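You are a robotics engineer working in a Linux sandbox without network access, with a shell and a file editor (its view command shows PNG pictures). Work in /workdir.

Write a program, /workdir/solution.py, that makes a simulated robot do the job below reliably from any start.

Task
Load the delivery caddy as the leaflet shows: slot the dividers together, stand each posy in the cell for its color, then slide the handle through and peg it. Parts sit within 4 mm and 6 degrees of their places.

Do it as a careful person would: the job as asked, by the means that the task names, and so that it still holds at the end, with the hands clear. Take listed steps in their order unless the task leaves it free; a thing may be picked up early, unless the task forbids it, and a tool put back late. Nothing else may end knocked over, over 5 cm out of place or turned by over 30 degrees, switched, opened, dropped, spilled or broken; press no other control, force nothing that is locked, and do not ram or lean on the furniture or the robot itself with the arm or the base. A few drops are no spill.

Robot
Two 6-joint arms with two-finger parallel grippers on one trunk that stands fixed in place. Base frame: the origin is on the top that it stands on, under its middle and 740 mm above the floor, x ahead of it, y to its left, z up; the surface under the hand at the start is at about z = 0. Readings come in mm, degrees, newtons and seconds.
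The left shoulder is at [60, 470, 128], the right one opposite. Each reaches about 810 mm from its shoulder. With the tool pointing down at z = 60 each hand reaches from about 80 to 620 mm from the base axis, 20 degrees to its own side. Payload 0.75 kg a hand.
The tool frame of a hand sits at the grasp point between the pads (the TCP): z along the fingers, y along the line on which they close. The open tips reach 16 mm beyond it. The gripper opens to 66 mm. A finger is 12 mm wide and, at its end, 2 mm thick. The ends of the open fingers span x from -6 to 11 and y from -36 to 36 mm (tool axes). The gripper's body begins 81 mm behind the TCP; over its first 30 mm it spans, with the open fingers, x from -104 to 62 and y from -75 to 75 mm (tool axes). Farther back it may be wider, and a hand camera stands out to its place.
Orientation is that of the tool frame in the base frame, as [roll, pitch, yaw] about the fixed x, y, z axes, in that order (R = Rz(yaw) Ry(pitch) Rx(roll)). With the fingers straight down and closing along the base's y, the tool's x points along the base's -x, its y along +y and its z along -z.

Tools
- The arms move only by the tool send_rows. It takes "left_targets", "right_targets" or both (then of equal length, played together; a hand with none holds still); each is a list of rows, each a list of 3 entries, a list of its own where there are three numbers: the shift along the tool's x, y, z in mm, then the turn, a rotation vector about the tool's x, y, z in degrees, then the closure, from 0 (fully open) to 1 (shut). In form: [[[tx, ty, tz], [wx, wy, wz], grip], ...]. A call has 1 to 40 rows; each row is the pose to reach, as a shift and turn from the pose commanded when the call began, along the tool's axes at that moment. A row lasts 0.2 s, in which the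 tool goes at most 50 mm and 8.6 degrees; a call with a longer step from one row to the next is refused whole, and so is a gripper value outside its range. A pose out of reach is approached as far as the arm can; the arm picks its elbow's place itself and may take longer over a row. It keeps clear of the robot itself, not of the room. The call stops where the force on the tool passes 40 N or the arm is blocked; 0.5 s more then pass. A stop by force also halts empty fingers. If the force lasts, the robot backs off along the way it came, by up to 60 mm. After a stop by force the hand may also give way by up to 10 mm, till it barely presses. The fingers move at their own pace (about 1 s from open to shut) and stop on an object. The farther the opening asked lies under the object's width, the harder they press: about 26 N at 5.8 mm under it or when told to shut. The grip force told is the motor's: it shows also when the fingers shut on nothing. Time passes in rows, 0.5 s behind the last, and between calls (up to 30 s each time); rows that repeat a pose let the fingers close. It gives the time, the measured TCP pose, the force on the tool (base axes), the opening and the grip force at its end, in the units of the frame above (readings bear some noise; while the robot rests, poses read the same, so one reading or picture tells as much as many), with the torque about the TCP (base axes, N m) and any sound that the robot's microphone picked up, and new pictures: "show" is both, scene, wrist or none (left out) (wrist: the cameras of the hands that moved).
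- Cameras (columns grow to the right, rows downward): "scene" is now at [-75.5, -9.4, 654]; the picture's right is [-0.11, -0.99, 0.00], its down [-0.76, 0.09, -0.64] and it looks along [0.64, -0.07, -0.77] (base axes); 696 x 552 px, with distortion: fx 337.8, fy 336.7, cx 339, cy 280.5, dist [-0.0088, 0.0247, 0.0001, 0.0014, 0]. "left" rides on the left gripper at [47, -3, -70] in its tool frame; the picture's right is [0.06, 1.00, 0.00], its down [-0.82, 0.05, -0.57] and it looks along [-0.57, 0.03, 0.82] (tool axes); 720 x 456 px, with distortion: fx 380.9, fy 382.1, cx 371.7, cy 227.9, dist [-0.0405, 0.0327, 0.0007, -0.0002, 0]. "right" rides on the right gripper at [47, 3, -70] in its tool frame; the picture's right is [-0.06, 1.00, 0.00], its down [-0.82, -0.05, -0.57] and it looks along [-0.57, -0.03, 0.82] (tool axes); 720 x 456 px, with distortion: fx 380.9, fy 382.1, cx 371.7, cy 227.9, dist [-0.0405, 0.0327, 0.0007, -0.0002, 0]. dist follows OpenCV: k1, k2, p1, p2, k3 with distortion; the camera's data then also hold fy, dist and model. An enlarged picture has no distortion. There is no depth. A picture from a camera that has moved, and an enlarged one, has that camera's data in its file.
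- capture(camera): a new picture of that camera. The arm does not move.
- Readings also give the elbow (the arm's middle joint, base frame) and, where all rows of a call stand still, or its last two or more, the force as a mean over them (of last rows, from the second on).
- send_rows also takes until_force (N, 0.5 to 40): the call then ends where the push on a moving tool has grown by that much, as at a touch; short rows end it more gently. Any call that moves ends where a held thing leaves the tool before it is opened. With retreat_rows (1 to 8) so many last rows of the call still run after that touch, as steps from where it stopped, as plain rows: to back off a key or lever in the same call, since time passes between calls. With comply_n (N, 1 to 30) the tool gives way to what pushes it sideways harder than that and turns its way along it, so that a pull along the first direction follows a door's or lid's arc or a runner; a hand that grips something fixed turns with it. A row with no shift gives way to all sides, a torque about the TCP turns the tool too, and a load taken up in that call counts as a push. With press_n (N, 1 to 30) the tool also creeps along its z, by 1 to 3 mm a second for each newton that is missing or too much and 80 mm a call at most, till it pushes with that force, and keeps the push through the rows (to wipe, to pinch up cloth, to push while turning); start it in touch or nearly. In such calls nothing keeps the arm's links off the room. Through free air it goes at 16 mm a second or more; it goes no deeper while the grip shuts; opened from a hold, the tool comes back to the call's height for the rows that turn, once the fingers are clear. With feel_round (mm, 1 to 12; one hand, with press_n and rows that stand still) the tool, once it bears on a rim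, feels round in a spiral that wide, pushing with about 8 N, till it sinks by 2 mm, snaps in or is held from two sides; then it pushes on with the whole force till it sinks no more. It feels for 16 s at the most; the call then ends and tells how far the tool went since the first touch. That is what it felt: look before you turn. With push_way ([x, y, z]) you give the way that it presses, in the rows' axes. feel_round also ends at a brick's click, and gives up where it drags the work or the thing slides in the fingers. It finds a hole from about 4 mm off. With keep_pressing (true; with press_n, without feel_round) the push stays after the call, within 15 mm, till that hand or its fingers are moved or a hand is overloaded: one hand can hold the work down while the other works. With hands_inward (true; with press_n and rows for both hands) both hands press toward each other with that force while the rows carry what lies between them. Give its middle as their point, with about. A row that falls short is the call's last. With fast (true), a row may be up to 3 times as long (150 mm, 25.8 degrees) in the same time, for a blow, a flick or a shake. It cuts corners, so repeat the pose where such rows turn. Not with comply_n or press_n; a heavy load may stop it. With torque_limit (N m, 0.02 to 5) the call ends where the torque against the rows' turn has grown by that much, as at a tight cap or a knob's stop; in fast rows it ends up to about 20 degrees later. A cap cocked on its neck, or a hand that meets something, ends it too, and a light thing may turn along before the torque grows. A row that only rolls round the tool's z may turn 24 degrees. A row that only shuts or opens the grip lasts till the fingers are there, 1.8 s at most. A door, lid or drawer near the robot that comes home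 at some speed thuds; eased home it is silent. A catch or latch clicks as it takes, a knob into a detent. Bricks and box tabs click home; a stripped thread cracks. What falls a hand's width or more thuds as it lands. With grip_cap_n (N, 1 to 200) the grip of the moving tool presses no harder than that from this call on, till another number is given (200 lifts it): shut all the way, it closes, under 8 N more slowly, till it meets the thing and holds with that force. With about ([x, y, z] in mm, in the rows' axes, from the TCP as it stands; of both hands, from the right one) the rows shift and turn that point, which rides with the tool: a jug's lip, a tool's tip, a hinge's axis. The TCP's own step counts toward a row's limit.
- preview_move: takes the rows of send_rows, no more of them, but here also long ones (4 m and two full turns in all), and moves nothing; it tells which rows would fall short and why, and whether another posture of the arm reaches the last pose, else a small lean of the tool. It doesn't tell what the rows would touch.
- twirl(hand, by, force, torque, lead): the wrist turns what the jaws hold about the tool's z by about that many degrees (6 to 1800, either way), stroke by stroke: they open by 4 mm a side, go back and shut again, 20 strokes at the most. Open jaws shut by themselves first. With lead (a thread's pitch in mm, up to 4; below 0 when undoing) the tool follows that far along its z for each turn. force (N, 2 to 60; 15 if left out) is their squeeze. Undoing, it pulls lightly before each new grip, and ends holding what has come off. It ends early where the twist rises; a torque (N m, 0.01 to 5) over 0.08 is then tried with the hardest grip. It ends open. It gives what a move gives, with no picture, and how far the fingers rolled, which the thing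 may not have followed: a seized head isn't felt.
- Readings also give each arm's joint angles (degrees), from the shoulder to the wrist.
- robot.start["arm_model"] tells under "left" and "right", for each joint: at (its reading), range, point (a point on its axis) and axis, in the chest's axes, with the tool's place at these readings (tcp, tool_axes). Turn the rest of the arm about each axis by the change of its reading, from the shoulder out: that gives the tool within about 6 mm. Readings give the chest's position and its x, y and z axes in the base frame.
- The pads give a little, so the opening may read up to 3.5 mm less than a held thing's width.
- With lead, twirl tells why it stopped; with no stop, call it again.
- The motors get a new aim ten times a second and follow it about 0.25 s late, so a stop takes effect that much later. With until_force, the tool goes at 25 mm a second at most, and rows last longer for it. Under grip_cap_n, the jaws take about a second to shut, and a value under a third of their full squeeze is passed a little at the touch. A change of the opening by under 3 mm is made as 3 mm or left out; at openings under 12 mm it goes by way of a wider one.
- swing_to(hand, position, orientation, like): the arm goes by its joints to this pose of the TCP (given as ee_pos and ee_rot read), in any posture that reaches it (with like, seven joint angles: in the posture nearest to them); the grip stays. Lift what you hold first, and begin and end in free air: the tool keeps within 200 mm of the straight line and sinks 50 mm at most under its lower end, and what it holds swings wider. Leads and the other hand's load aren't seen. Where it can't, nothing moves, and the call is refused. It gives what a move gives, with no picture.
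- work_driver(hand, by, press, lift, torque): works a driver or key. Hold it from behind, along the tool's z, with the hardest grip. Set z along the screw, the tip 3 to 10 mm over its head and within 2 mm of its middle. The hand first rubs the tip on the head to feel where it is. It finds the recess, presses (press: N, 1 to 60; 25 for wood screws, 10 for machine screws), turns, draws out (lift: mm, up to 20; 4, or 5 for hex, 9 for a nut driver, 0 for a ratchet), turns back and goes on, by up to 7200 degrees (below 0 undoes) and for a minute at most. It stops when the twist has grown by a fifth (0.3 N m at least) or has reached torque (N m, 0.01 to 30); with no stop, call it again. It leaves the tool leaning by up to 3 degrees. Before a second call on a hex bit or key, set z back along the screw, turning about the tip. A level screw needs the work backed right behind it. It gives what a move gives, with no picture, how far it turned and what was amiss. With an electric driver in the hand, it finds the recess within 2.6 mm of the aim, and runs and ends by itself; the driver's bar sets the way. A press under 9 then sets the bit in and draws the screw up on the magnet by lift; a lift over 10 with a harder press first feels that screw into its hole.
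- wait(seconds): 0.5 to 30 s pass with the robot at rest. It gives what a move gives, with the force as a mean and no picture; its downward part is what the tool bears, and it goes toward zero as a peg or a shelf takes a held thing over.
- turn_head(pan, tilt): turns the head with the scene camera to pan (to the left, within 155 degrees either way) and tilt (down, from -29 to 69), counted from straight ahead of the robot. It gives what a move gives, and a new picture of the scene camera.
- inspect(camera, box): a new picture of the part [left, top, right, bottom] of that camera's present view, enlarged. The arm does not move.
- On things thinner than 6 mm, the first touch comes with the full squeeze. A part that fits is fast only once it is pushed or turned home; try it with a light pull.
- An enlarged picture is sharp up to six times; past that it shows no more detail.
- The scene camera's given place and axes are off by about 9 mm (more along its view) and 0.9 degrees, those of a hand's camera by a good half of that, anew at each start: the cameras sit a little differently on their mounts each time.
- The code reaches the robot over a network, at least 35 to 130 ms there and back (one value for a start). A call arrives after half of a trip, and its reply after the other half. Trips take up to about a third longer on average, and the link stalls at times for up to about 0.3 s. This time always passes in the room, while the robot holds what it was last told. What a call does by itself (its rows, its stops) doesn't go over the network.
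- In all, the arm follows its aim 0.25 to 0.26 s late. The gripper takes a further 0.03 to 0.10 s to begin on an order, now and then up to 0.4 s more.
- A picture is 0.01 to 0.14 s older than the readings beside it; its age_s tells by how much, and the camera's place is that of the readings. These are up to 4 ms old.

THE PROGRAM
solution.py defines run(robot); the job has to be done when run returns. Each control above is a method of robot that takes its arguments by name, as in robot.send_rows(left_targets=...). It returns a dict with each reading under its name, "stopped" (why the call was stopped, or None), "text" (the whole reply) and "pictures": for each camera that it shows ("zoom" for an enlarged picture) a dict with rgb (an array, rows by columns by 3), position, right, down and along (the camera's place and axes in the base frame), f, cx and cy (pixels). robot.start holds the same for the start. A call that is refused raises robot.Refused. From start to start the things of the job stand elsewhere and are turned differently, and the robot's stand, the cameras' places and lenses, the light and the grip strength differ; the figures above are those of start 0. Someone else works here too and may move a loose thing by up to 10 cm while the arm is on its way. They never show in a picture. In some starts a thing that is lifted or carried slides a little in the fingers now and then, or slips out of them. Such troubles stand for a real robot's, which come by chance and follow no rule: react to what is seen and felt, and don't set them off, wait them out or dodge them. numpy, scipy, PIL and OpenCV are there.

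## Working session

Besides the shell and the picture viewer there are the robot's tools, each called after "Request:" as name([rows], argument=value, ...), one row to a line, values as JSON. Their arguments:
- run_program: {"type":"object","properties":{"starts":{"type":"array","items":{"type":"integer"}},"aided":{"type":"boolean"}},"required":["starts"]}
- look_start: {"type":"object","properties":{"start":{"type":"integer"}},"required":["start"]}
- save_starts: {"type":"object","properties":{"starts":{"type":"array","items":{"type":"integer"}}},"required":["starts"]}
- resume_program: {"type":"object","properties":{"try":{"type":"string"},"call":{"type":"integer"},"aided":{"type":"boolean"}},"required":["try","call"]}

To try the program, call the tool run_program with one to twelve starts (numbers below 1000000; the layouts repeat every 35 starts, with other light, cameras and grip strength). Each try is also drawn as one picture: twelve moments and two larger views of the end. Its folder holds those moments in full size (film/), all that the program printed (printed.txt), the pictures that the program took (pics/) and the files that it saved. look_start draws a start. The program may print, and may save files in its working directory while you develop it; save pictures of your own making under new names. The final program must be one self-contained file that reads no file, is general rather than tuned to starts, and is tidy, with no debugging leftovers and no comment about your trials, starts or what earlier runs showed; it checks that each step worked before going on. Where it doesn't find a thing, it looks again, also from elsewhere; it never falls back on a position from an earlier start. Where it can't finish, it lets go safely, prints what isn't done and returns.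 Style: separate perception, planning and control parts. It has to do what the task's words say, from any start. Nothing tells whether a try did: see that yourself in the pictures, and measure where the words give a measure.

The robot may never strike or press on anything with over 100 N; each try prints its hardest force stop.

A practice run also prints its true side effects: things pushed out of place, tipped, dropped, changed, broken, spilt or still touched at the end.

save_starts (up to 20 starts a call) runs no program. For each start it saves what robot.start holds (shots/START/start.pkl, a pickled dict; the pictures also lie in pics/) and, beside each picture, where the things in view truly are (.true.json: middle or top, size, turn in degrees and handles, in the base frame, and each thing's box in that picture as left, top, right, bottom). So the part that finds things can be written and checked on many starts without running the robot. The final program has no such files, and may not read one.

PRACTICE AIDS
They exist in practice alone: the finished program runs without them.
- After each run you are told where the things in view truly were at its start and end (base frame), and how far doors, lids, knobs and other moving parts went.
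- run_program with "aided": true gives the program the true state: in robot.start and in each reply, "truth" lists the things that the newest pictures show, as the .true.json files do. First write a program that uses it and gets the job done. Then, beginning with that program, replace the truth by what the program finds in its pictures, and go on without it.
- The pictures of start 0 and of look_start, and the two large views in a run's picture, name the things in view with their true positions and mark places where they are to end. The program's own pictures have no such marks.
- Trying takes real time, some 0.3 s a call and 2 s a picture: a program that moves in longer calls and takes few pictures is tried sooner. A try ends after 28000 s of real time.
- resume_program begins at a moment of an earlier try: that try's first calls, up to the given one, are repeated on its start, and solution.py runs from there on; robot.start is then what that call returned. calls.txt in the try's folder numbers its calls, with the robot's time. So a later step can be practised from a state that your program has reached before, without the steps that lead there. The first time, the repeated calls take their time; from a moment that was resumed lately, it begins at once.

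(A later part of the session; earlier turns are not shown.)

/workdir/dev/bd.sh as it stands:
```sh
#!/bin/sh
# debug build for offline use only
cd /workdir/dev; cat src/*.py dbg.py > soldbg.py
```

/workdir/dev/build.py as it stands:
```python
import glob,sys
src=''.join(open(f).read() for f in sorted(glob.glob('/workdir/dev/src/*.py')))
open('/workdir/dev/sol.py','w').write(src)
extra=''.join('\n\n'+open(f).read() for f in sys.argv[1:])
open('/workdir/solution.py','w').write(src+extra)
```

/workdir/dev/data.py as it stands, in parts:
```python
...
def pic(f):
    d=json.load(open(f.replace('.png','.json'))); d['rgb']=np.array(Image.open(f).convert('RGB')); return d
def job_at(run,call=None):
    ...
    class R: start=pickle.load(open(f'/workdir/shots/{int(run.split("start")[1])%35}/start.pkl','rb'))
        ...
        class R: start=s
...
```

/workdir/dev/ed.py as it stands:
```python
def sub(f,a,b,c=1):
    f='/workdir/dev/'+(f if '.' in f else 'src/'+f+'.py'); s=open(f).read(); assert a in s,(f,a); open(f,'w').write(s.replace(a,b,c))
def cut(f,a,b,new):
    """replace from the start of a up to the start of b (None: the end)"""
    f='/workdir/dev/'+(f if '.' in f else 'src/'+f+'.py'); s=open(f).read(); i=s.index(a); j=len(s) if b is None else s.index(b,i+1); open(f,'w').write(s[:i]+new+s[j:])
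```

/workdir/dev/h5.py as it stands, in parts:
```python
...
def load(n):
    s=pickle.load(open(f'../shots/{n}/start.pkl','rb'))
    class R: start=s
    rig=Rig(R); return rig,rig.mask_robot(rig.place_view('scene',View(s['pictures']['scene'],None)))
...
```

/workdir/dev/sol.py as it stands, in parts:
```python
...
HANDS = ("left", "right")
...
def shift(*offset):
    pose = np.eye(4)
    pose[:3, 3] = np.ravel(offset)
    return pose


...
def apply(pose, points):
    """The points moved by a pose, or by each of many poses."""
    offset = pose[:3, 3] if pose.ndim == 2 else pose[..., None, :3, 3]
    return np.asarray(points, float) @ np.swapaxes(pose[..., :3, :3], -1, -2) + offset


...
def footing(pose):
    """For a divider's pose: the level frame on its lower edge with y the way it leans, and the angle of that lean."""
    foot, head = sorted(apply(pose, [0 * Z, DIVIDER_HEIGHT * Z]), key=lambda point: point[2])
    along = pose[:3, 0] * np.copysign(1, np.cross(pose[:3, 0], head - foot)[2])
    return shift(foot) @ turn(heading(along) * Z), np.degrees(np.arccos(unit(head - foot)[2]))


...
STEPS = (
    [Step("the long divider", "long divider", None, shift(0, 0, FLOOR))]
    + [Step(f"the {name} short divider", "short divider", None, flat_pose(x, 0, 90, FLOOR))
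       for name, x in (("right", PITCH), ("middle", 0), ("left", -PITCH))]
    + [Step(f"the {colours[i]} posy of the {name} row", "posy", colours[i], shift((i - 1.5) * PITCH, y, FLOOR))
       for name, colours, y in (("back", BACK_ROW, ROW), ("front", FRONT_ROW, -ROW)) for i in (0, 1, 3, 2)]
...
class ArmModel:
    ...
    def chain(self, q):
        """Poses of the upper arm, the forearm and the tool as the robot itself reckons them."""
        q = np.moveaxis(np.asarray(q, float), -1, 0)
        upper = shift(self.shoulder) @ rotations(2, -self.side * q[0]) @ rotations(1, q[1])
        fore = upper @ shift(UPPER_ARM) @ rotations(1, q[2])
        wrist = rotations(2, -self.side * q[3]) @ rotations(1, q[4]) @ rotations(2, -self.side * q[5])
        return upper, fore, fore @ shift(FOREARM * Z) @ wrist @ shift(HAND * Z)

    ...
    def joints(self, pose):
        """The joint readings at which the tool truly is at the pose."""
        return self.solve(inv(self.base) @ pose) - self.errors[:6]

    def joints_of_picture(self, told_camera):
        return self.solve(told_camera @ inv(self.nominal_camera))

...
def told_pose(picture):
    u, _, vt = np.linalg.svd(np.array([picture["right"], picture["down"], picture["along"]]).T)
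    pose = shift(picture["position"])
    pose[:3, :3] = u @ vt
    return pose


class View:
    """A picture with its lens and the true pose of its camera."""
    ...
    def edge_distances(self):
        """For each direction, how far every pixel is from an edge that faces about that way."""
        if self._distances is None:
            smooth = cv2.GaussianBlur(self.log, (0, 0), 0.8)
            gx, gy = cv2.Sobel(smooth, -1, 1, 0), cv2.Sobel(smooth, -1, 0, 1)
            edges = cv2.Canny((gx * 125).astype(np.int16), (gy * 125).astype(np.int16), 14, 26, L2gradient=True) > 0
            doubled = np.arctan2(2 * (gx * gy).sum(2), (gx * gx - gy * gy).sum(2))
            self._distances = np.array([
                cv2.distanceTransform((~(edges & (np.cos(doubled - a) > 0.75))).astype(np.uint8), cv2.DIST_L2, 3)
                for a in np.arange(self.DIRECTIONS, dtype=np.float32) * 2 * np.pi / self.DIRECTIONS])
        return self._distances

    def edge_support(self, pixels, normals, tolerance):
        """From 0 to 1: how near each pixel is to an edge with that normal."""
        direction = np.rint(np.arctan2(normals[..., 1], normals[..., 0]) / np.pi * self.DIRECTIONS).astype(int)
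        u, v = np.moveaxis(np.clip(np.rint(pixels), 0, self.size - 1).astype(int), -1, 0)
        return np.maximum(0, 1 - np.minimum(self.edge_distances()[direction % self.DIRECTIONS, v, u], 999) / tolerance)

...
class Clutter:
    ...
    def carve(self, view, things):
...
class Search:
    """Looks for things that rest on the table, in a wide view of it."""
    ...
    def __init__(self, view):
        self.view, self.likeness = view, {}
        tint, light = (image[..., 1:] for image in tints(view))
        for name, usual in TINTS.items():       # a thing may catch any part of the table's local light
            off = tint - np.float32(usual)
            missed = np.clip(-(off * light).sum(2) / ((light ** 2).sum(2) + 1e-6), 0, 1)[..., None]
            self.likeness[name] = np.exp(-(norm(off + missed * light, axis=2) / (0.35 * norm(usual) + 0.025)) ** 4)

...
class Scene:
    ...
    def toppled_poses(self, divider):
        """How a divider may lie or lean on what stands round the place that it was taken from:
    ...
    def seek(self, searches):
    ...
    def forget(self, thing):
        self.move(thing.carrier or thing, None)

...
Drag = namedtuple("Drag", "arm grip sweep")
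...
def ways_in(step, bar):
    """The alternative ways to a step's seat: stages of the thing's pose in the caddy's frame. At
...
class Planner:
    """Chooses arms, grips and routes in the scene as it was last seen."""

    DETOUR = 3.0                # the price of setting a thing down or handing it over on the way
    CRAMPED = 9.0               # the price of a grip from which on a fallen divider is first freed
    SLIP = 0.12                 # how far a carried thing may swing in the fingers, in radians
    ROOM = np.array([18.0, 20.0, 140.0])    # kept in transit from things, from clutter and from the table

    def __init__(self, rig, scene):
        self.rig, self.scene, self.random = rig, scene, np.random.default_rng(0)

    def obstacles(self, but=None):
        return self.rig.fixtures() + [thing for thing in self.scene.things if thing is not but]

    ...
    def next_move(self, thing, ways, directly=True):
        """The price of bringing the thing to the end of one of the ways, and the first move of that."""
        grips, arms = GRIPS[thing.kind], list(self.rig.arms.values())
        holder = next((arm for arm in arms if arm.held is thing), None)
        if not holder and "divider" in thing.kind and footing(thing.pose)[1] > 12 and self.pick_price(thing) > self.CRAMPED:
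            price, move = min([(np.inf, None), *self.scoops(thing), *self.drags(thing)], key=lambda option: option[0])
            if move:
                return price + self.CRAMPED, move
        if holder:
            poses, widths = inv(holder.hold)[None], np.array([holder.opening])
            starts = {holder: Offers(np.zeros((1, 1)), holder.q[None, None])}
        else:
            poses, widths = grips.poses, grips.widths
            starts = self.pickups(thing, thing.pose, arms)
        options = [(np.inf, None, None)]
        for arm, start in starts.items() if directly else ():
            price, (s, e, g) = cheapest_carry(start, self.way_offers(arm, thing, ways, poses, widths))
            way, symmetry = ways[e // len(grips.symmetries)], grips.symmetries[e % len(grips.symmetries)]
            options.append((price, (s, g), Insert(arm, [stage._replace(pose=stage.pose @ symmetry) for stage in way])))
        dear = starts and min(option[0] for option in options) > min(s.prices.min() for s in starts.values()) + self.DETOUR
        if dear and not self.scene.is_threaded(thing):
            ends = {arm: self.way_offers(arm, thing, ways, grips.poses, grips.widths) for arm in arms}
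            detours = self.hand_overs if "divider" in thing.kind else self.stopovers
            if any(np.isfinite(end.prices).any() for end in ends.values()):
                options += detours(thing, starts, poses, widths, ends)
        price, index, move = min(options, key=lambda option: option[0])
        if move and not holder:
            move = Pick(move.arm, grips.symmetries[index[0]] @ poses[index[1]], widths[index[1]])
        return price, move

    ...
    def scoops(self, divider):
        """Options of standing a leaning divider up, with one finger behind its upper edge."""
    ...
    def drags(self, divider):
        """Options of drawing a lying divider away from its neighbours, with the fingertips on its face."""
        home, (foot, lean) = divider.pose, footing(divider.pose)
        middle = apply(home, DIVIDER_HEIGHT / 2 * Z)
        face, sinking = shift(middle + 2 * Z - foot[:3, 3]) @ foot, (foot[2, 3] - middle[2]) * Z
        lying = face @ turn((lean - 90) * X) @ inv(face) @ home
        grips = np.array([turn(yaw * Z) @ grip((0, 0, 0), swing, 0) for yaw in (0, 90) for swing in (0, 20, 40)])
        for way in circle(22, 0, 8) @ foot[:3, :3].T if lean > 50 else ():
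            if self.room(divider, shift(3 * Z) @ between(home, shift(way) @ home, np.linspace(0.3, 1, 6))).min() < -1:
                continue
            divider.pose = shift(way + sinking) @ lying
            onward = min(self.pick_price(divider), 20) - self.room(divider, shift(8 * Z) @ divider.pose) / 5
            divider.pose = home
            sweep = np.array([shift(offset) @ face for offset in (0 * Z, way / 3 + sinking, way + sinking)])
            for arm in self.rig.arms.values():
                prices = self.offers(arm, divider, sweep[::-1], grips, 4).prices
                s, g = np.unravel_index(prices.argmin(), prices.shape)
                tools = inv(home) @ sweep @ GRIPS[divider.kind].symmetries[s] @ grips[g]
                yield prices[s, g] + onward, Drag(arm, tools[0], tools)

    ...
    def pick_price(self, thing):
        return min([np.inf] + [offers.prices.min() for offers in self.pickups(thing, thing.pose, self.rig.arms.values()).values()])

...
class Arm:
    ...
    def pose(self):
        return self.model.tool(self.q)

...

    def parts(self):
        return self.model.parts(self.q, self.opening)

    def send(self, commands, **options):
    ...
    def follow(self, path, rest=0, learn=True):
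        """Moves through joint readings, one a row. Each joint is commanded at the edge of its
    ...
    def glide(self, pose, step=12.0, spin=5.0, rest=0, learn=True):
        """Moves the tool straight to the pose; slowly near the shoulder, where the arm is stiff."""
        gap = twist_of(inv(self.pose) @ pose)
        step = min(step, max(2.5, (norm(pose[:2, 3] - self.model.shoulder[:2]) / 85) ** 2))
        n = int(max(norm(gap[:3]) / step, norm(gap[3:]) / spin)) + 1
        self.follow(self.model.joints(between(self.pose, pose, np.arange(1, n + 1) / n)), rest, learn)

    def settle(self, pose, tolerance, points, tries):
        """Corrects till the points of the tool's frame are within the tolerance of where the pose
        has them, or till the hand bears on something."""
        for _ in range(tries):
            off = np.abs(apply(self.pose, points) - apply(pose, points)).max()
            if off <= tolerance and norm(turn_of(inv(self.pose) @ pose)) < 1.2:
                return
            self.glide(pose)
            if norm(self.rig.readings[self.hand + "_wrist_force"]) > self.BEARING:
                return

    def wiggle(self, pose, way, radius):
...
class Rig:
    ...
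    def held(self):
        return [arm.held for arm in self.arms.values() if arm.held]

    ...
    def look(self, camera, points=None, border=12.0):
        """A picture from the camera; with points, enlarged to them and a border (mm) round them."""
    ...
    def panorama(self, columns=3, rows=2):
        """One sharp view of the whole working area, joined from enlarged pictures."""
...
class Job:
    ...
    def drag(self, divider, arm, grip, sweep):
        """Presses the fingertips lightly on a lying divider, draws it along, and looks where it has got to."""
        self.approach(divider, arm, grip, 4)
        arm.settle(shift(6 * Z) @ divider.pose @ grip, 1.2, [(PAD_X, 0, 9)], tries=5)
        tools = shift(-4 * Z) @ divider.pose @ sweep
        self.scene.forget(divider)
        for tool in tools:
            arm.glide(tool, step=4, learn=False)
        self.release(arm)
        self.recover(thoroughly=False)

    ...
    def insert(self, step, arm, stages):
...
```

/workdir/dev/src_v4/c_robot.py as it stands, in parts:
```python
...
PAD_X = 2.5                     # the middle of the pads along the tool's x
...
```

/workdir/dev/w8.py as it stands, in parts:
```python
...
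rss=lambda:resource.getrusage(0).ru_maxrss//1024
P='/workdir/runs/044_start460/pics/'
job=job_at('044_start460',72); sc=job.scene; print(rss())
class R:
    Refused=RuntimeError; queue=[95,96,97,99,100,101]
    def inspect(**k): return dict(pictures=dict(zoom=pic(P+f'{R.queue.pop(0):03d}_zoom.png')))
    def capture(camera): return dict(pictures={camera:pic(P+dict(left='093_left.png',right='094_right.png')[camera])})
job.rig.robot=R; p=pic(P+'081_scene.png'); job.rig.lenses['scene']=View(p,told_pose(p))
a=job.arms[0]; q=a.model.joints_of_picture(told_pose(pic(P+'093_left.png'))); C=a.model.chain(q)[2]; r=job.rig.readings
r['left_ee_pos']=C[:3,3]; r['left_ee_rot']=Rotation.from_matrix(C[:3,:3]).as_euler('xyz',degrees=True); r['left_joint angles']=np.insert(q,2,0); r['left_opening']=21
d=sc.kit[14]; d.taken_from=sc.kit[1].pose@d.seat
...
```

```bash
cd /workdir/dev; ./bd.sh; cat > w9.py <<'E'
from data import *
for run in ('044_start461','044_start462','044_start463','044_start464','044_start465','044_start466','044_start467','044_start468','044_start469','044_start470'):
    S_,_=pickle.load(open(f'/workdir/runs/{run}/states.pkl','rb')); n=0
    for c in S_:
        job=job_at(run,c); sc=job.scene
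        ds=[t for t in sc.kit[-4:] if t.pose is not None and t.carrier is None and t not in job.rig.held() and footing(t.pose)[1]>12]
        if ds:
            d=ds[0]; P=job.planner; R=inv(sc.kit[1].pose)
            print(run,c,d,'lean',round(footing(d.pose)[1]),apply(R@d.pose,22*Z).round(0),'pick',round(P.pick_price(d),1))
            for pr,m in sorted([*P.scoops(d),*P.drags(d)],key=lambda o:o[0])[:1]: print('   ',round(pr,1),type(m).__name__,m.arm.hand,apply(R@d.pose@m.sweep,[(PAD_X,0,16)])[:,0].round(0).tolist(),(R@d.pose@m.grip)[:3,:3].T.round(1).tolist())
            n+=1
            if n>1: break
E
python3 w9.py; grep -n "plan\|FALLEN\|glide\|grip" ../runs/044_start461/out.txt | sed -n 1,40p | cut -c1-150; grep -n "FINGERS\|PAD_X" src/c_robot.py; sed -n 1,45p src/c_robot.py
```

```text
044_start461 80 long divider lean 90 [-5. 75.  1.] pick inf
    1.5 Drag left [[-5.0, 75.0, 3.0], [-5.0, 82.0, 3.0], [-5.0, 97.0, 3.0]] [[0.0, -1.0, -0.0], [-1.0, -0.0, -0.0], [0.0, 0.0, -1.0]]
044_start461 99 long divider lean 90 [ 0. 88.  1.] pick 14.5
    2.3 Drag left [[0.0, 88.0, 3.0], [-5.0, 93.0, 3.0], [-15.0, 103.0, 3.0]] [[0.0, -0.9, -0.3], [-1.0, -0.0, -0.0], [-0.0, 0.3, -0.9]]
044_start462 90 long divider lean 27 [-2. -1. 50.] pick 5.1
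    0.2 Scoop left [[2.0, 3.0, 60.0], [2.0, 5.0, 60.0], [2.0, 7.0, 61.0], [2.0, 9.0, 62.0], [2.0, 9.0, 53.0]] [[-1.0, 0.0, -0.3], [0.0, 1.0, -0.0], [0.3, -0.0, -1.0]]
044_start462 111 long divider lean 78 [ -3. 102.   3.] pick inf
    1.3 Drag left [[-3.0, 102.0, 5.0], [-5.0, 109.0, 1.0], [-8.0, 123.0, 1.0]] [[-0.2, 1.0, -0.0], [1.0, 0.2, -0.0], [0.0, -0.0, -1.0]]
044_start463 83 long divider lean 89 [ 2. 79.  2.] pick inf
    -1.6 Drag left [[2.0, 79.0, 4.0], [3.0, 86.0, 3.0], [3.0, 101.0, 3.0]] [[0.0, 0.8, -0.6], [1.0, -0.0, 0.0], [-0.0, -0.6, -0.8]]
044_start463 103 long divider lean 90 [ 2. 79.  2.] pick inf
    -1.6 Drag left [[2.0, 79.0, 4.0], [2.0, 86.0, 4.0], [3.0, 101.0, 4.0]] [[0.0, 0.8, -0.6], [1.0, -0.0, 0.0], [-0.0, -0.6, -0.8]]
5:  plan long divider [379. 342.   7.] 0.5 Pick left lean 0 at -18 (0.3s) call 59
8:   grip 138.3 left [360.6 341.   47.5] F [2.1, -0.7, 10.6] o 2.9 32.6  
13:   FALLEN long divider [-5. 75.  1.] yaw 0 lean 90
16:  plan long divider [373. 358.   2.] 10.5 Drag left  (0.6s) call 80
19:     glide 187.9 left [372.5 386.1  46.9] F [1.2, -1.5, 2.8] o 21.0 0.1  
20:     glide 189.1 left [373.3 384.3  20.7] F [1.8, 0.3, 2.3] o 21.0 0.0  
21:     glide 190.4 left [374.3 384.2  19.9] F [-9.1, 0.8, 36.7] o 22.9 6.1  
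22:     glide 191.8 left [374.2 384.4  19.9] F [-6.5, -6.8, 32.0] o 22.4 4.7  
23:     glide 193.8 left [377.9 394.6  20.1] F [-0.6, -11.4, 27.1] o 21.4 1.9  
24:     glide 196.5 left [375.5 397.3  74. ] F [-1.2, -0.4, -4.7] o 21.0 0.1  
27:   FALLEN long divider [ 0. 88.  1.] yaw 0 lean 90
29:  plan long divider [377. 372.   2.] 11.3 Drag left  (0.3s) call 99
32:     glide 225.0 left [376.2 378.3  51.3] F [0.2, -1.0, 1.6] o 21.0 0.0  
33:     glide 226.2 left [374.8 390.   26.2] F [0.6, -1.1, 2.5] o 21.0 0.1  
34:     glide 227.5 left [375.  390.   21.5] F [-3.2, -2.2, 24.0] o 21.1 0.5  
35:     glide 228.7 left [373.7 391.6  22.2] F [6.1, -5.1, 6.9] o 20.8 0.0  
36:     glide 230.6 left [362.  401.6  22.3] F [6.2, -4.5, 5.9] o 20.6 0.0  
37:     glide 233.4 left [361.6 382.9  72.5] F [-0.8, 0.4, -3.2] o 21.0 0.0  
40:   FALLEN long divider [-10.  99.   1.] yaw 0 lean 90
42:  plan long divider [365. 382.   2.] 18.7 Pick left lean 90 at -82 (0.8s) call 118
45:   grip 265.9 left [283.2 395.8  16.3] F [0.4, 0.4, 6.5] o 42.9 33.2  
46:  plan long divider [366. 383.  50.] 14.7 HandOver left  (0.4s) call 126
50:   grip 288.9 right [275.3 -22.8 282.7] F [-3.3, -6.0, -0.5] o 2.9 33.2  
51:  plan long divider [240.   0. 262.] 0.6 Insert right  (0.0s) call 140
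9:PAD_X = 2.5                     # the middle of the pads along the tool's x
34:FINGERS = {side: finger_shape(side) for side in (1, -1)}
61:    fingers = [Thing("finger", tool @ shift(0, side * opening / 2, 0), shape=FINGERS[side]) for side in FINGERS]


# ======================================================================================
# The robot's model
# ======================================================================================
SHOULDER = np.array([60.0, 470.0, 128.0])
UPPER_ARM, FOREARM, HAND = np.array([59.55, 0.0, 300.0]), 300.0, 199.74
FULL_OPENING = 66.0
PAD_X = 2.5                     # the middle of the pads along the tool's x


def finger_shape(side):
    """Its frame is the tool's, shifted by half the opening. Sections: z, x from, x to, y from, y to."""
    sections = np.array([(16, -3, 8, 0, 2), (-42, -24, 23.5, 5.5, 26), (-55, -28, 28, 6.3, 27.5), (-72, -22, 22, 6.5, 27.5)])
    corners = [[(x, side * y, z) for x in (x0, x1) for y in (y0, y1)] for z, x0, x1, y0, y1 in sections]
    balls, blocks = [], []
    for z in (15, 11, 6, 0, -8, -17, -27, -38, -49, -60):
        x0, x1, y0, y1 = (np.interp(-z, -sections[:, 0], column) for column in sections.T[1:])
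        radius = (y1 - y0) / 2
        balls += [(x, side * (y0 + radius), z, radius) for x in np.linspace(x0 + 0.7 * radius, x1 - 0.7 * radius, 3)]
        blocks.append(block(x0, x1, side * y0, side * y1, z - 11, z + 1))
    return Shape([], [np.array(a + b) for a, b in zip(corners, corners[1:])], blocks, balls)


def hand_shape():
    rail, camera, housing = (-23, 27, -75, 75, -104, -73), (20, 62, -11, 11, -94, -70), (-106, -56, -22, 22, -135, -90)
    neck, wrist = (-58, 20, -19, 19, -135, -100), (-28, 28, -28, 28, -215, -135)
    bracket = (-39, -20, -19, 19, -104, -79)
    balls = (fill(rail, 12, 26) + fill(camera, 12, 20) + fill(housing, 15, 22) + fill(bracket, 13, 20)
             + fill(neck, 22, 36) + fill(wrist, 33, 30))
    return boxy_shape([rail, camera, housing, neck, wrist, bracket], balls)


FINGERS = {side: finger_shape(side) for side in (1, -1)}
HAND_BODY = hand_shape()
FOREARM_BODY = boxy_shape([(-26, 26, -50, 50, -25, 70), (-22, 22, -22, 22, 0, 230), (-30, 30, -32, 32, 200, 320)],
                          fill((0, 0, 0, 0, 60, 330), 38, 45))
UPPER_ARM_BODY = boxy_shape([(-22, 22, -50, 50, -25, 80), (-16, 16, -24, 24, 0, 300), (-22, 80, -48, 48, 250, 325)])
ARM_FOOT = Shape([], [np.vstack([circle(82, z, 16) for z in (0, 90)])], [drum(108, 0, 4), drum(80, 0, 90), drum(60, 0, 260)])
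CAMERA_POLE = Shape([], [np.vstack([circle(56, 0), circle(56, 12)]), cuboid(-150, 34, -32, 32, 0, 60)],
                    [drum(54, 0, 12), block(-60, 34, -32, 32, 0, 60), block(-200, 22, -24, 24, 0, 700)])
# Round its feet the robot refuses to put a hand, going by its own readings.
NO_GO = Shape([], ARM_FOOT.pieces, [block(60, 60, y, y, 0, 80) + drum(96, 0, 0) + globe(18, 0) for y in (470, -470)]
              + [block(-60, 34, -32, 32, 0, 60) + globe(12, 0), drum(66, 0, 20)])
```

```bash
cd /workdir/dev; cat > _e.py <<'E'
from ed import *
sub('g_plan','for yaw in (0, 90) for swing in (0, 20, 40)]','for yaw in (0, 45, 90, 135) for swing in (0, 18)]')
sub('f_find','self.likeness[name] = np.exp(-(norm(off + missed * light, axis=2) / (0.35 * norm(usual) + 0.025)) ** 4)',
 'self.likeness[name] = np.exp(-(norm(off + missed * light, axis=2) / np.float32(0.35 * norm(usual) + 0.025)) ** 4)')
E
python3 _e.py; ./bd.sh; python3 w9.py | head -12
cat > w10.py <<'E'
from data import *
import resource, tracemalloc
rss=lambda:resource.getrusage(0).ru_maxrss//1024
P='/workdir/runs/044_start460/pics/'
print('imports',rss())
job=job_at('044_start460',72); sc=job.scene; print('job',rss())
class R:
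    Refused=RuntimeError; queue=[95,96,97,99,100,101]
    def inspect(**k): return dict(pictures=dict(zoom=pic(P+f'{R.queue.pop(0):03d}_zoom.png')))
    def capture(camera): return dict(pictures={camera:pic(P+dict(left='093_left.png',right='094_right.png')[camera])})
job.rig.robot=R; p=pic(P+'081_scene.png'); job.rig.lenses['scene']=View(p,told_pose(p))
a=job.arms[0]; q=a.model.joints_of_picture(told_pose(pic(P+'093_left.png'))); C=a.model.chain(q)[2]; r=job.rig.readings
r['left_ee_pos']=C[:3,3]; r['left_ee_rot']=Rotation.from_matrix(C[:3,:3]).as_euler('xyz',degrees=True); r['left_joint angles']=np.insert(q,2,0); r['left_opening']=21
d=sc.kit[14]; d.taken_from=sc.kit[1].pose@d.seat
tracemalloc.start()
def peak(n): c,p=tracemalloc.get_traced_memory(); print(n,'now',c>>20,'peak',p>>20,'rss',rss()); tracemalloc.reset_peak()
vs=[job.rig.look(h) for h in HANDS]+[job.rig.panorama()]; peak('views'); print(vs[2].size)
ss=[Search(v) for v in vs]; peak('search'); print(ss[2].likeness['card'].dtype)
vs[2].edge_distances(); peak('edges')
list(sc.toppled_poses(d)); peak('toppled')
sc.seek(ss); peak('seek'); print(d.pose)
sc.clutter.carve(vs[2],sc.things); peak('carve')
del vs,ss
if d.pose is not None: print(job.planner.next_move(d,ways_in(STEPS[0],None))[0]); peak('plan')
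p=sc.kit[6]; print(job.planner.next_move(p,ways_in(STEPS[4],None))[0]); peak('plan posy')
p=sc.kit[4]; print(job.planner.next_move(p,ways_in(STEPS[-1],None))[0]); peak('plan peg')
E
python3 w10.py
```

```text
044_start461 80 long divider lean 90 [-5. 75.  1.] pick inf
    1.5 Drag left [[-5.0, 75.0, 3.0], [-5.0, 82.0, 3.0], [-5.0, 97.0, 3.0]] [[-0.0, 1.0, -0.3], [1.0, 0.0, 0.0], [0.0, -0.3, -1.0]]
044_start461 99 long divider lean 90 [ 0. 88.  1.] pick 14.5
    2.3 Drag left [[0.0, 88.0, 3.0], [-5.0, 93.0, 3.0], [-15.0, 103.0, 3.0]] [[0.0, -1.0, -0.3], [-1.0, -0.0, -0.0], [-0.0, 0.3, -1.0]]
044_start462 90 long divider lean 27 [-2. -1. 50.] pick 5.1
    0.2 Scoop left [[2.0, 3.0, 60.0], [2.0, 5.0, 60.0], [2.0, 7.0, 61.0], [2.0, 9.0, 62.0], [2.0, 9.0, 53.0]] [[-1.0, 0.0, -0.3], [0.0, 1.0, -0.0], [0.3, -0.0, -1.0]]
044_start462 111 long divider lean 78 [ -3. 102.   3.] pick inf
    1.3 Drag left [[-3.0, 102.0, 5.0], [-5.0, 109.0, 1.0], [-8.0, 123.0, 1.0]] [[0.5, 0.8, -0.0], [0.8, -0.5, 0.0], [0.0, -0.0, -1.0]]
044_start463 83 long divider lean 89 [ 2. 79.  2.] pick inf
    -1.6 Drag left [[2.0, 79.0, 4.0], [3.0, 86.0, 3.0], [3.0, 101.0, 3.0]] [[0.0, 1.0, -0.3], [1.0, -0.0, 0.0], [-0.0, -0.3, -1.0]]
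044_start463 103 long divider lean 90 [ 2. 79.  2.] pick inf
    -1.6 Drag left [[2.0, 79.0, 4.0], [2.0, 86.0, 4.0], [3.0, 101.0, 4.0]] [[0.0, 1.0, -0.3], [1.0, -0.0, 0.0], [-0.0, -0.3, -1.0]]
imports 100
job 136
views now 34 peak 64 rss 214
[1649  960]
search now 102 peak 187 rss 346
float32
edges now 150 peak 261 rss 430
toppled now 151 peak 158 rss 430
seek now 171 peak 197 rss 430
[[  1.     0.04  -0.07 383.03]
 [ -0.08   0.48  -0.87 470.92]
 [  0.     0.88   0.48  16.9 ]
 [  0.     0.     0.     1.  ]]
carve now 176 peak 287 rss 462
18.742554294739627
plan now 5 peak 176 rss 462
0.44612528879329105
plan posy now 5 peak 54 rss 462
7.208223446963197
plan peg now 5 peak 82 rss 462
```

```bash
cd /workdir/dev; sed -n 130,215p src/d_vision.py; sed -n 35,67p src/f_detect.py
```

```text
        self.view, self.share = view, shown.mean() if len(shown) else 0.0
        self.points, tangents = points[shown], tangents[shown]
        self.pixels = view.project(self.points)
        self.normals = unit(view.project(self.points + 0.1 * tangents) - self.pixels)[:, ::-1] * [-1, 1]
        axes, arms = pivot[:3, :3].T, self.points - pivot[:3, 3]
        motions = list(axes) + [np.radians(np.cross(axis, arms)) for axis in axes]
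        self.motion = np.stack([view.project(self.points + 0.01 * m) - self.pixels for m in motions], -1) / 0.01


class Fit:
    """A pose found in pictures: the share of shown edge points that lie on edges, their number,
    the share of the outline in sight, and the information on a twist about the pivot."""

    def __init__(self, pose, quality=0.0, count=0, share=0.0, information=None):
        self.pose, self.quality, self.count, self.share, self.information = pose, quality, count, share, information

    @property
    def merit(self):
        return self.quality * self.count / (self.count + 10)

    def good(self, quality=0.6, count=30):
        return self.quality >= quality and self.count >= count


def likely_twists(outlines, spread, how_many=3):
    """A coarse-to-fine random search for the twists that bring the outlines onto edges."""
    random = np.random.default_rng(0)
    picks = [(o, slice(None, None, max(1, len(o.pixels) * len(outlines) // 220))) for o in outlines]
    motion = np.vstack([o.motion[pick] for o, pick in picks])
    effect = np.einsum("nij,nik->jk", motion, motion) / len(motion)
    step = 1.3 * np.sqrt(np.diag(effect) @ spread ** 2)
    best = np.zeros((1, 6))
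    for level in itertools.count():
        scatter = np.linalg.cholesky(inv(np.diag((1.3 * spread) ** -2.0) + (level > 0) * 2 * effect / step ** 2))
        tried = np.vstack([best, best[random.integers(len(best), size=1200)] + random.normal(size=(1200, 6)) @ scatter.T])
        tolerance = max(2.5, 0.6 * step)
        score = sum(o.view.edge_support(o.pixels[pick] + np.tensordot(tried, o.motion[pick], (1, 2)),
                                        o.normals[pick], tolerance).sum(1) for o, pick in picks) / len(motion)
        tried = tried[np.argsort(0.004 * ((tried / spread) ** 2).sum(1) - score)[:200]]
        best = []
        while len(tried) and len(best) < 6:
            best.append(tried[0])
            apart = tried - tried[0]
            tried = tried[((apart @ effect) * apart).sum(1) > max(3.0, 0.3 * step) ** 2]
        best = np.array(best)
        if step < 3.5:
            return best[:how_many]
        step *= 0.55


def refine(views, shape, pose, spread, pivot, others, offset, spans=(5, 4, 3, 2)):
    """Robust Gauss-Newton steps from the pose twisted by the offset."""
    carried, prior = inv(pivot) @ pose, np.diag(spread ** -2.0)
    for span in spans:
        moved = pivot @ twist(offset)
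        outlines = [o for o in (Outline(v, shape, moved @ carried, moved, others) for v in views) if len(o.pixels)]
        if not outlines:
            return Fit(pose)
        found = [o.view.nearest_edges(o.pixels, o.normals, span) for o in outlines]
        gap, strength = (np.concatenate(part) for part in zip(*found))
        slopes = np.vstack([np.einsum("ni,nij->nj", o.normals, o.motion) for o in outlines])
        change = np.zeros(6)
        for _ in range(5):
            weight = 0.3 * strength / (1 + ((gap - slopes @ change) / (0.35 * span)) ** 2) ** 2
            information = slopes.T @ (slopes * weight[:, None])
            change = np.linalg.solve(information + prior, slopes.T @ (weight * gap) - prior @ offset)
        offset = twist_of(twist(offset) @ twist(change))
    on_edge = (strength > 0) & (np.abs(gap - slopes @ change) < 1.3)
    return Fit(pivot @ twist(offset) @ carried, on_edge.mean(), int(on_edge.sum()),
               max(o.share for o in outlines), information + prior)


def locate(views, shape, pose, spread, others=(), pivot=None):
    """Finds the shape near the pose. The spread is that of a twist about the pivot, which unless
    given has the world's axes and lies at the shape's origin."""
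    spread = np.maximum(np.array(spread, float), 1e-3)
    pivot = shift(pose[:3, 3]) if pivot is None else pivot
    outlines = [o for o in (Outline(v, shape, pose, pivot, others) for v in views) if len(o.pixels) > 8]
    if not outlines:
        return Fit(pose)
    fits = [refine(views, shape, pose, spread, pivot, others, t) for t in likely_twists(outlines, spread)]

    def rating(fit):
        away = twist_of(inv(pivot) @ fit.pose @ inv(pose) @ pivot) / spread
        return fit.merit - 0.004 * away @ away
    return max(fits, key=rating)
    """The room that things other than the kit may take up: as much as their outlines allow."""

    LOW, CELLS, STEP = np.array([-100.0, -800.0, 5.0]), (100, 160, 40), 10.0
    TALLEST = 300.0

    def __init__(self):
        self.field = np.full(self.CELLS, self.TALLEST)

    def carve(self, view, things):
        tint = tints(view)[0]
        bare = (norm(tint[..., 1:] / (0.06, 0.08), axis=2) < 1) & (np.abs(tint[..., 0] + 0.2) < 0.45)
        per_mm = view.focal[0] / 750
        known = view.blind.copy()
        for thing in things:
            for piece in thing.shape.pieces:
                view.cover(apply(thing.pose, piece), 6 * per_mm, known)
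        strange = (~bare & (known == 0)).astype(np.uint8)
        for operation, width in ((cv2.MORPH_OPEN, 7), (cv2.MORPH_CLOSE, 24)):
            strange = cv2.morphologyEx(strange, operation, np.ones((int(width * per_mm) + 1,) * 2))
        points = self.LOW + self.STEP * np.moveaxis(np.indices(self.CELLS), 0, -1)
        pixels = view.project(points)
        possible = ((pixels[..., :1, :] > 0) & (pixels[..., :1, :] < view.size)).all(-1)
        off_the_feet = norm(np.abs(points[..., :2]) - SHOULDER[:2], axis=-1) > 130
        possible = possible & off_the_feet & (points[..., 0] > 0) & (points[..., 2] < self.TALLEST)
        seen, hidden = (np.cumprod(possible & (view.at(mask, pixels) > 0), axis=2).sum(2).astype(np.uint8)
                        for mask in (strange, strange | known))
        heights = np.minimum(hidden, cv2.dilate(seen, np.ones((3, 11))))
        solid = np.arange(self.CELLS[2]) < heights[..., None]
        solid[-1] = True
        self.field = self.STEP * np.where(solid, 0.5 - distance_transform_edt(solid), distance_transform_edt(~solid) - 0.5)

    def distance(self, points):
        return map_coordinates(self.field, np.moveaxis((points - self.LOW) / self.STEP, -1, 0), order=1, mode="nearest")
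```

```bash
cd /workdir/dev; cat > _e.py <<'E'
from ed import *
sub('d_vision','''            self._distances = np.array([
                cv2.distanceTransform((~(edges & (np.cos(doubled - a) > 0.75))).astype(np.uint8), cv2.DIST_L2, 3)
                for a in np.arange(self.DIRECTIONS, dtype=np.float32) * 2 * np.pi / self.DIRECTIONS])
''','''            self._distances = np.empty((self.DIRECTIONS, *edges.shape), np.float16)
            for n, distances in enumerate(self._distances):
                facing = edges & (np.cos(doubled - 2 * np.pi * n / self.DIRECTIONS) > 0.75)
                distances[:] = np.minimum(cv2.distanceTransform((~facing).astype(np.uint8), cv2.DIST_L2, 3), 999)
''')
sub('d_vision','np.minimum(self.edge_distances()[direction % self.DIRECTIONS, v, u], 999) / tolerance','self.edge_distances()[direction % self.DIRECTIONS, v, u].astype(np.float32) / tolerance')
E
python3 _e.py; ./bd.sh; python3 w10.py; grep -n "FALLEN\|true\|RECOVER\|update\|Setback\|plan\|NOT" ../runs/044_start462/out.txt | cut -c1-170
```

```text
imports 100
job 136
views now 34 peak 64 rss 214
[1649  960]
search now 102 peak 187 rss 346
float32
edges now 126 peak 202 rss 370
toppled now 126 peak 134 rss 375
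seek now 136 peak 155 rss 375
[[  1.     0.04  -0.07 383.03]
 [ -0.08   0.48  -0.87 470.92]
 [  0.     0.88   0.48  16.9 ]
 [  0.     0.     0.     1.  ]]
carve now 141 peak 252 rss 414
18.742554294739627
plan now 5 peak 141 rss 414
0.44612528879329105
plan posy now 5 peak 54 rss 414
7.208223446963197
plan peg now 5 peak 82 rss 414
1:   update 1 lost [] moved []
5:  plan long divider [395. 339.   7.] 0.5 Pick left lean 0 at -18 (0.3s) call 60
10:Setback: the long divider slipped out of the left hand.
11:   RECOVER False call 71
12:   update 4 lost ['long divider'] moved []
13:   true [([1.0, 93.0, 5.0], 12), ([-71.0, -8.0, 27.0], 0), ([79.0, -8.0, 27.0], 0), ([4.0, -44.0, 27.0], 0)]
14:   update 5 lost [] moved [('long divider', [393.0, 313.0, 32.0])]
15:   FALLEN long divider [-2. -1. 50.] yaw 0 lean 27
16:   true [([1.0, 92.0, 4.0], 12), ([-71.0, -8.0, 26.0], 0), ([79.0, -9.0, 26.0], 0), ([4.0, -45.0, 26.0], 0)]
18:  plan long divider [393. 313.  32.] 5.4 Pick left lean 0 at 18 (0.2s) call 90
20:Setback: the long divider is not where it was expected.
21:   RECOVER True call 94
22:   update 8 lost [] moved [('long divider', [395.0, 384.0, 10.0])]
23:   FALLEN long divider [ -4. 102.   4.] yaw 11 lean 78
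24:   true [([1.0, 92.0, 4.0], 12), ([-71.0, -8.0, 26.0], 0), ([79.0, -9.0, 26.0], 0), ([4.0, -45.0, 26.0], 0)]
25:   update 9 lost [] moved []
26:   FALLEN long divider [ -3. 102.   3.] yaw 12 lean 78
27:   true [([1.0, 92.0, 4.0], 12), ([-70.0, -8.0, 26.0], 0), ([80.0, -9.0, 26.0], 0), ([5.0, -45.0, 26.0], 0)]
29:  plan long divider [396. 384.  10.] 10.3 Drag left  (0.3s) call 111
38:   RECOVER False call 123
39:   update 12 lost [] moved [('long divider', [398.0, 398.0, 2.0])]
40:   FALLEN long divider [ -2. 115.  -1.] yaw -165 lean 90
41:   true [([2.0, 106.0, -1.0], 15), ([-70.0, -8.0, 26.0], 0), ([80.0, -9.0, 26.0], 0), ([5.0, -45.0, 26.0], 0)]
42:  plan long divider [398. 398.   2.] 17.6 Pick left lean 90 at 19 (0.7s) call 131
46:  plan long divider [397. 400.  50.] 14.3 HandOver left  (0.4s) call 139
51:  plan long divider [240.  -0. 262.] 0.3 Insert right  (0.0s) call 153
```

```bash
cd /workdir/dev; cat > _e.py <<'E'
from ed import *
sub('g_plan','''    CRAMPED = 9.0               # the price of a grip from which on a fallen divider is first freed
''','')
sub('g_plan','''        self.rig, self.scene, self.random = rig, scene, np.random.default_rng(0)
''','''        self.rig, self.scene, self.random = rig, scene, np.random.default_rng(0)
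        self.cramped = 9.0      # the price of a grip from which on a fallen divider is first freed
''')
sub('g_plan','self.pick_price(thing) > self.CRAMPED:','self.pick_price(thing) > self.cramped:')
sub('g_plan','return price + self.CRAMPED, move','return price + self.cramped, move')
sub('i_job','''        arm.settle(shift(6 * Z) @ divider.pose @ grip, 1.2, [(PAD_X, 0, 9)], tries=5)
        tools = shift(-4 * Z) @ divider.pose @ sweep
        self.scene.forget(divider)
        for tool in tools:
            arm.glide(tool, step=4, learn=False)
''','''        arm.settle(shift(8 * Z) @ divider.pose @ grip, 1.2, [(PAD_X, 0, 9)], tries=5)
        tools = arm.touch_down(divider.pose @ grip) @ divider.pose @ sweep
        self.scene.forget(divider)
        self.planner.cramped += 1.5
        for tool in tools:
            arm.glide(tool, step=4, learn=False)
''')
sub('g_plan','yield prices[s, g] + onward, Drag(arm, tools[0], tools)','yield prices[s, g] + onward, Drag(arm, tools[0], tools[1:])')
sub('h_control','''    def parts(self):
        return self.model.parts(self.q, self.opening)
''','''    @property
    def force(self):
        return np.array(self.rig.readings[self.hand + "_wrist_force"])

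    def parts(self):
        return self.model.parts(self.q, self.opening)
''')
sub('h_control','''            if norm(self.rig.readings[self.hand + "_wrist_force"]) > self.BEARING:
                return
''','''            if norm(self.force) > self.BEARING:
                return

    def touch_down(self, pose):
        """Lowers the tool from just above the pose till it presses lightly; gives its aim's shift from there."""
        for height in range(5, -8, -2):
            self.glide(shift(height * Z) @ pose, learn=False)
            if self.force[2] > 0.7 * self.BEARING:
                break
        return shift((height - 1) * Z)
''')
E
python3 _e.py; ./bd.sh; cat mock.py | head -30 | cut -c1-200; ls *.txt
```

```text
"""perception-free mock: tests planning and logic"""
from data import *
import soldbg as S
class Mock:
    Refused=RuntimeError
    def __init__(s,n,seed=0,trouble=0):
        st=pickle.load(open(f'/workdir/shots/{n}/start.pkl','rb')); s.start=st; s.r={k:v for k,v in st.items() if k!='pictures'}; s.r['text']=''
        (_,s.v,T),=shots([n]); s.v.pose=camera_from_caddy(s.v,T[0],[6,6,12,1,1,1]).pose; s.T=T; s.rng=np.random.default_rng(seed); s.trouble=trouble
        s.cmd={}; s.rows=0; s.log=[]; s.true={}; s.grip={}
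    def setq(s,h):
        a=s.job.rig.arms[h]; qc=a.model.solve(s.cmd[h]); assert not np.isnan(qc).any(),'unreachable'
        m,hf=a.model.friction(qc); q=np.clip(np.delete(s.r[h+'_joint angles'],2),qc-m-hf,qc-m+hf); P=a.model.chain(q)[2]
        s.r=dict(s.r); s.r[h+'_ee_pos']=P[:3,3]; s.r[h+'_ee_rot']=Rotation.from_matrix(P[:3,:3]).as_euler('xyz',degrees=True); s.r[h+'_joint angles']=np.insert(q,2,0)
        if h in s.grip: s.true[s.grip[h][0]]=P@s.grip[h][1]
        return P
    def swing_to(s,hand,position,orientation,like):
        P=shift(position); P[:3,:3]=Rotation.from_euler('xyz',orientation,degrees=True).as_matrix(); s.cmd[hand]=P; s.setq(hand); s.r['stopped']=None; return s.r
    def turn_head(s,pan,tilt): return dict(s.r,pictures=s.start['pictures'])
    def drop(s,t,near,rest,spread):
        for i in range(2000):
            P=flat_pose(*(near[:2]+s.rng.normal(size=2)*(spread+i*.3)),s.rng.uniform(0,360))@rest
            oth=[Thing(o.kind,p) for o,p in s.true.items() if o is not t]+s.job.rig.fixtures(); c=apply(P,t.shape.balls[:,:3])
            if clearance(c,t.shape.balls[:,3],oth)>8 and (s.job.scene.clutter.distance(c)-t.shape.balls[:,3]).min()>5: s.true[t]=P; return
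    def send_rows(s,left_targets=None,right_targets=None,**k):
        h='left' if left_targets else 'right'; c0=s.cmd[h]; s.r['stopped']=None
        for t,w,g in left_targets or right_targets:
            s.cmd[h]=c0@twist(np.r_[t,w]); P=s.setq(h); s.rows+=1
            if g<1: s.grip.pop(h,None); s.r[h+'_opening']=66*(1-g)
            elif h not in s.grip:
                o0=s.r[h+'_opening']; s.r[h+'_opening']=0; line=apply(P,[(PAD_X,y,z) for y in np.arange(-int(o0/2)-.5,o0/2) for z in (10,15)])
m1.txt
m2.txt
```

```bash
cd /workdir/dev; cat > _e.py <<'E'
from ed import *
sub('g_plan','sweep = np.array([shift(offset) @ face for offset in (0 * Z, way / 3 + sinking, way + sinking)])','sweep = np.array([shift(f * way + min(3 * f, 1) * sinking) @ face for f in np.linspace(0, 1, 7)])')
sub('i_job','''        self.planner.cramped += 1.5
        for tool in tools:
            arm.glide(tool, step=4, learn=False)
''','''        self.planner.cramped += 1.5
        arm.follow(arm.model.joints(tools), learn=False)
''')
E
python3 _e.py; ./bd.sh; python3 w9.py | head -12 | cut -c1-150; tail -22 mock.py | cut -c1-220; head -5 m2.txt
```

```text
044_start461 80 long divider lean 90 [-5. 75.  1.] pick inf
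    1.5 Drag left [[-5.0, 78.0, 3.0], [-5.0, 82.0, 3.0], [-5.0, 86.0, 3.0], [-5.0, 89.0, 3.0], [-5.0, 93.0, 3.0], [-5.0, 97.0, 3.0]] [[-0.0, 1.0, -0.3
044_start461 99 long divider lean 90 [ 0. 88.  1.] pick 14.5
    2.3 Drag left [[-2.0, 90.0, 3.0], [-5.0, 93.0, 3.0], [-7.0, 95.0, 3.0], [-10.0, 98.0, 3.0], [-13.0, 100.0, 3.0], [-15.0, 103.0, 3.0]] [[0.0, -1.0,
044_start462 90 long divider lean 27 [-2. -1. 50.] pick 5.1
    0.2 Scoop left [[2.0, 3.0, 60.0], [2.0, 5.0, 60.0], [2.0, 7.0, 61.0], [2.0, 9.0, 62.0], [2.0, 9.0, 53.0]] [[-1.0, 0.0, -0.3], [0.0, 1.0, -0.0], [0
044_start462 111 long divider lean 78 [ -3. 102.   3.] pick inf
    1.3 Drag left [[-4.0, 105.0, 3.0], [-5.0, 109.0, 1.0], [-5.0, 112.0, 1.0], [-6.0, 116.0, 1.0], [-7.0, 119.0, 1.0], [-8.0, 123.0, 1.0]] [[0.5, 0.8,
044_start463 83 long divider lean 89 [ 2. 79.  2.] pick inf
    -1.6 Drag left [[3.0, 82.0, 3.0], [3.0, 86.0, 3.0], [3.0, 90.0, 3.0], [3.0, 93.0, 3.0], [3.0, 97.0, 3.0], [3.0, 101.0, 3.0]] [[0.0, 1.0, -0.3], [1
044_start463 103 long divider lean 90 [ 2. 79.  2.] pick inf
    -1.6 Drag left [[2.0, 82.0, 4.0], [2.0, 86.0, 4.0], [3.0, 90.0, 4.0], [3.0, 93.0, 4.0], [3.0, 97.0, 4.0], [3.0, 101.0, 4.0]] [[0.0, 1.0, -0.3], [1
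        def g(j,*a): j.rig.robot.log.append(tag(*a)); return f(j,*a)
        return g
    setattr(Job,name,mk(getattr(Job,name),tag))
_route=Planner.route
def route(pl,arm,goal):
    t0=time.time()
    try:
        r=_route(pl,arm,goal)
        if time.time()-t0>2: pl.rig.robot.log.append(f'({time.time()-t0:.0f}s)')
        return r
    except Setback:
        ends=np.array([arm.q,goal]); ob=pl.obstacles(but=arm.held)+pl.rig.other(arm).parts(); op=max(arm.opening,66*(1-arm.closure))
        print('ROUTE',arm.held,ends.round(0),arm.model.tool(ends)[:,:3,3].round(0),pl.gaps(arm,ends,op,ob,arm.held).round(0),sep='\n')
        leg=pl.leg(arm,*ends); print(len(leg),np.isnan(leg).any(),pl.gaps(arm,np.nan_to_num(leg),op,ob,arm.held)[::max(1,len(leg)//12)].round(0).T); raise
Planner.route=route
if __name__=='__main__':
    tr=float(sys.argv[1])
    for n in map(int,sys.argv[2:]):
        M=Mock(n%35,n,tr); patch(M); t0=time.time(); S.print=lambda *a:M.log.append('<'+' '.join(map(str,a))[:90]+'>')
        try: S.run(M)
        except Exception: M.log.append(traceback.format_exc()[-700:])
        print(n,''.join(M.log),M.rows,f'{time.time()-t0:.0f}s',flush=True)
34 L L L L R R R R (2s)R L L R (3s)L32 L35@-96 L L_R <The caddy is loaded.> 1896 41s
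31 L L L L R R R R R L L R R38 L38@93 L L_R <The caddy is loaded.> 1888 31s
33 L L L L L R L R R R L R (2s)L32 L38@-93 L L_R <The caddy is loaded.> 1989 38s
```

```bash
cd /workdir/dev; export OMP_NUM_THREADS=1 OPENBLAS_NUM_THREADS=1; (python3 mock.py 0 $(seq 0 2 34) > m1.txt 2>&1 &); timeout 570 python3 mock.py 0 $(seq 1 2 33) > m2.txt 2>&1; cat m1.txt m2.txt | sort -n | sed 's/<The caddy is loaded.>/OK/' | cut -c1-150
```

```text
0 L L L L R R R L (2s)R R R R (4s)L125_[30mm]L32 L35@-96 L L_R OK 1974 50s
1 L L L L R R L L R R R R (3s)R32 L38@93 L R OK 1699 31s
2 L L L L L R L L (3s)R R L R_L L_L32 L38@-94 L L_R OK 2204 61s
3 L L L L R R R R (2s)R L R R (4s)L_L_R32 L35@96 L R OK 1990 62s
4 L L L L R R R R R R R R (3s)R32 L38@93 L L_R OK 1808 46s
5 L L L L L L L L (2s)R L L L R38 L32@98 L L_R OK 1955 38s
6 L L L L R R L R (3s)R R R R (2s)R35 (4s)L38@93 L R_R OK 1794 45s
7 L L L L R L L R R R R R L150_[45mm]R32 L38@93 L R OK 1826 37s
8 L L L L R R R R (2s)R R R R (3s)L_L32 R38@-93 L L_R OK 1909 49s
9 L L L L R R L R R R L R (3s)L_R98 L38@93 L L_R OK 2009 52s
10 L L L L R R L R (4s)R R R R R158_[30mm]R32 L38@93 L L_R OK 1930 56s
11 L L L L L R L L R R L R (4s)R38 L32@98 L L_R OK 1971 53s
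12 L L L L R R R R R R R R_L (2s)L35 R38@-93 L L_R OK 2033 48s
13 L L L L R R R R R L L L (3s)L32 L35@-96 L L_R OK 1773 34s
14 L L L L L L L R (2s)R R L R (4s)R35 L35@96 L L_R OK 1888 44s
15 L L L L L R L R R R R R (3s)L32 L35@-96 L L_R OK 1907 32s
16 L L L L R R L R R R R R (2s)L32 L57@-74 L L_R OK 1861 34s
17 L L L L R R R R R R R R (4s)R32 L38@93 L L_R OK 1829 40s
18 L L L L R R L R R R R L L_L153_[152mm]R35 L38@93 L R OK 1936 34s
19 L L L L R R L L (3s)R R L R (2s)R35 L35@96 L L_R OK 1902 42s
20 L L L L R R L L R R L R R32 L38@93 L L_R OK 1926 34s
21 L L L L R R R L R R R R (5s)L153_[113mm]L32 L35@-96 L R OK 1793 26s
22 L L L L R R R R R R L R (4s)L_L150_[30mm]L32 L35@-96 L L_R OK 1959 54s
23 L L L L L R L L (2s)R R L R (4s)L32 L32@-99 L R OK 1860 27s
25 L L L L R R R R (3s)R R R R (4s)R68 L38@93 R_L R OK 1802 51s
27 L L L L R R R R R R R R (4s)L_L95 L35@-96 L R OK 1700 38s
```

```bash
cd /workdir/dev; export OMP_NUM_THREADS=1 OPENBLAS_NUM_THREADS=1; timeout 400 python3 mock.py 0 29 31 33 >> m2.txt 2>&1; while pgrep -f mock.py >/dev/null; do sleep 5; [ $SECONDS -gt 420 ] && break; done; cat m1.txt m2.txt | sort -n | sed 's/<The caddy is loaded.>/OK/' | cut -c1-150 | tail -11; sed -i 's/^SALT,DROPS,UPTO=.*/SALT,DROPS,UPTO=0,4,4/' inj6.py; python3 build.py dbg.py trace.py inj6.py; df -h /workdir | tail -1
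```

```text
21 L L L L R R R L R R R R (5s)L153_[113mm]L32 L35@-96 L R OK 1793 26s
22 L L L L R R R R R R L R (4s)L_L150_[30mm]L32 L35@-96 L L_R OK 1959 54s
23 L L L L L R L L (2s)R R L R (4s)L32 L32@-99 L R OK 1860 27s
24 L L L L R R L R R R R R (3s)L32 R38@-93 L L_R OK 1903 42s
25 L L L L R R R R (3s)R R R R (4s)R68 L38@93 R_L R OK 1802 51s
26 L L L L R R R R R L R R (3s)L32 L35@-96 L L_R OK 1794 28s
27 L L L L R R R R R R R R (4s)L_L95 L35@-96 L R OK 1700 38s
28 L L L L R R R R (2s)R L R R (3s)R150_[30mm]L32 R38@-93 L R OK 1869 39s
29 L L L L R R R_L L R R R R (2s)L32 L35@-96 L R OK 1828 24s
31 L L L L R R R R R L L R R38 L38@93 L L_R OK 1897 28s
33 L L L L L R L R R R L R L32 L38@-93 L L_R OK 1976 37s
/dev/vda        252G   29G   53G  36% /
```

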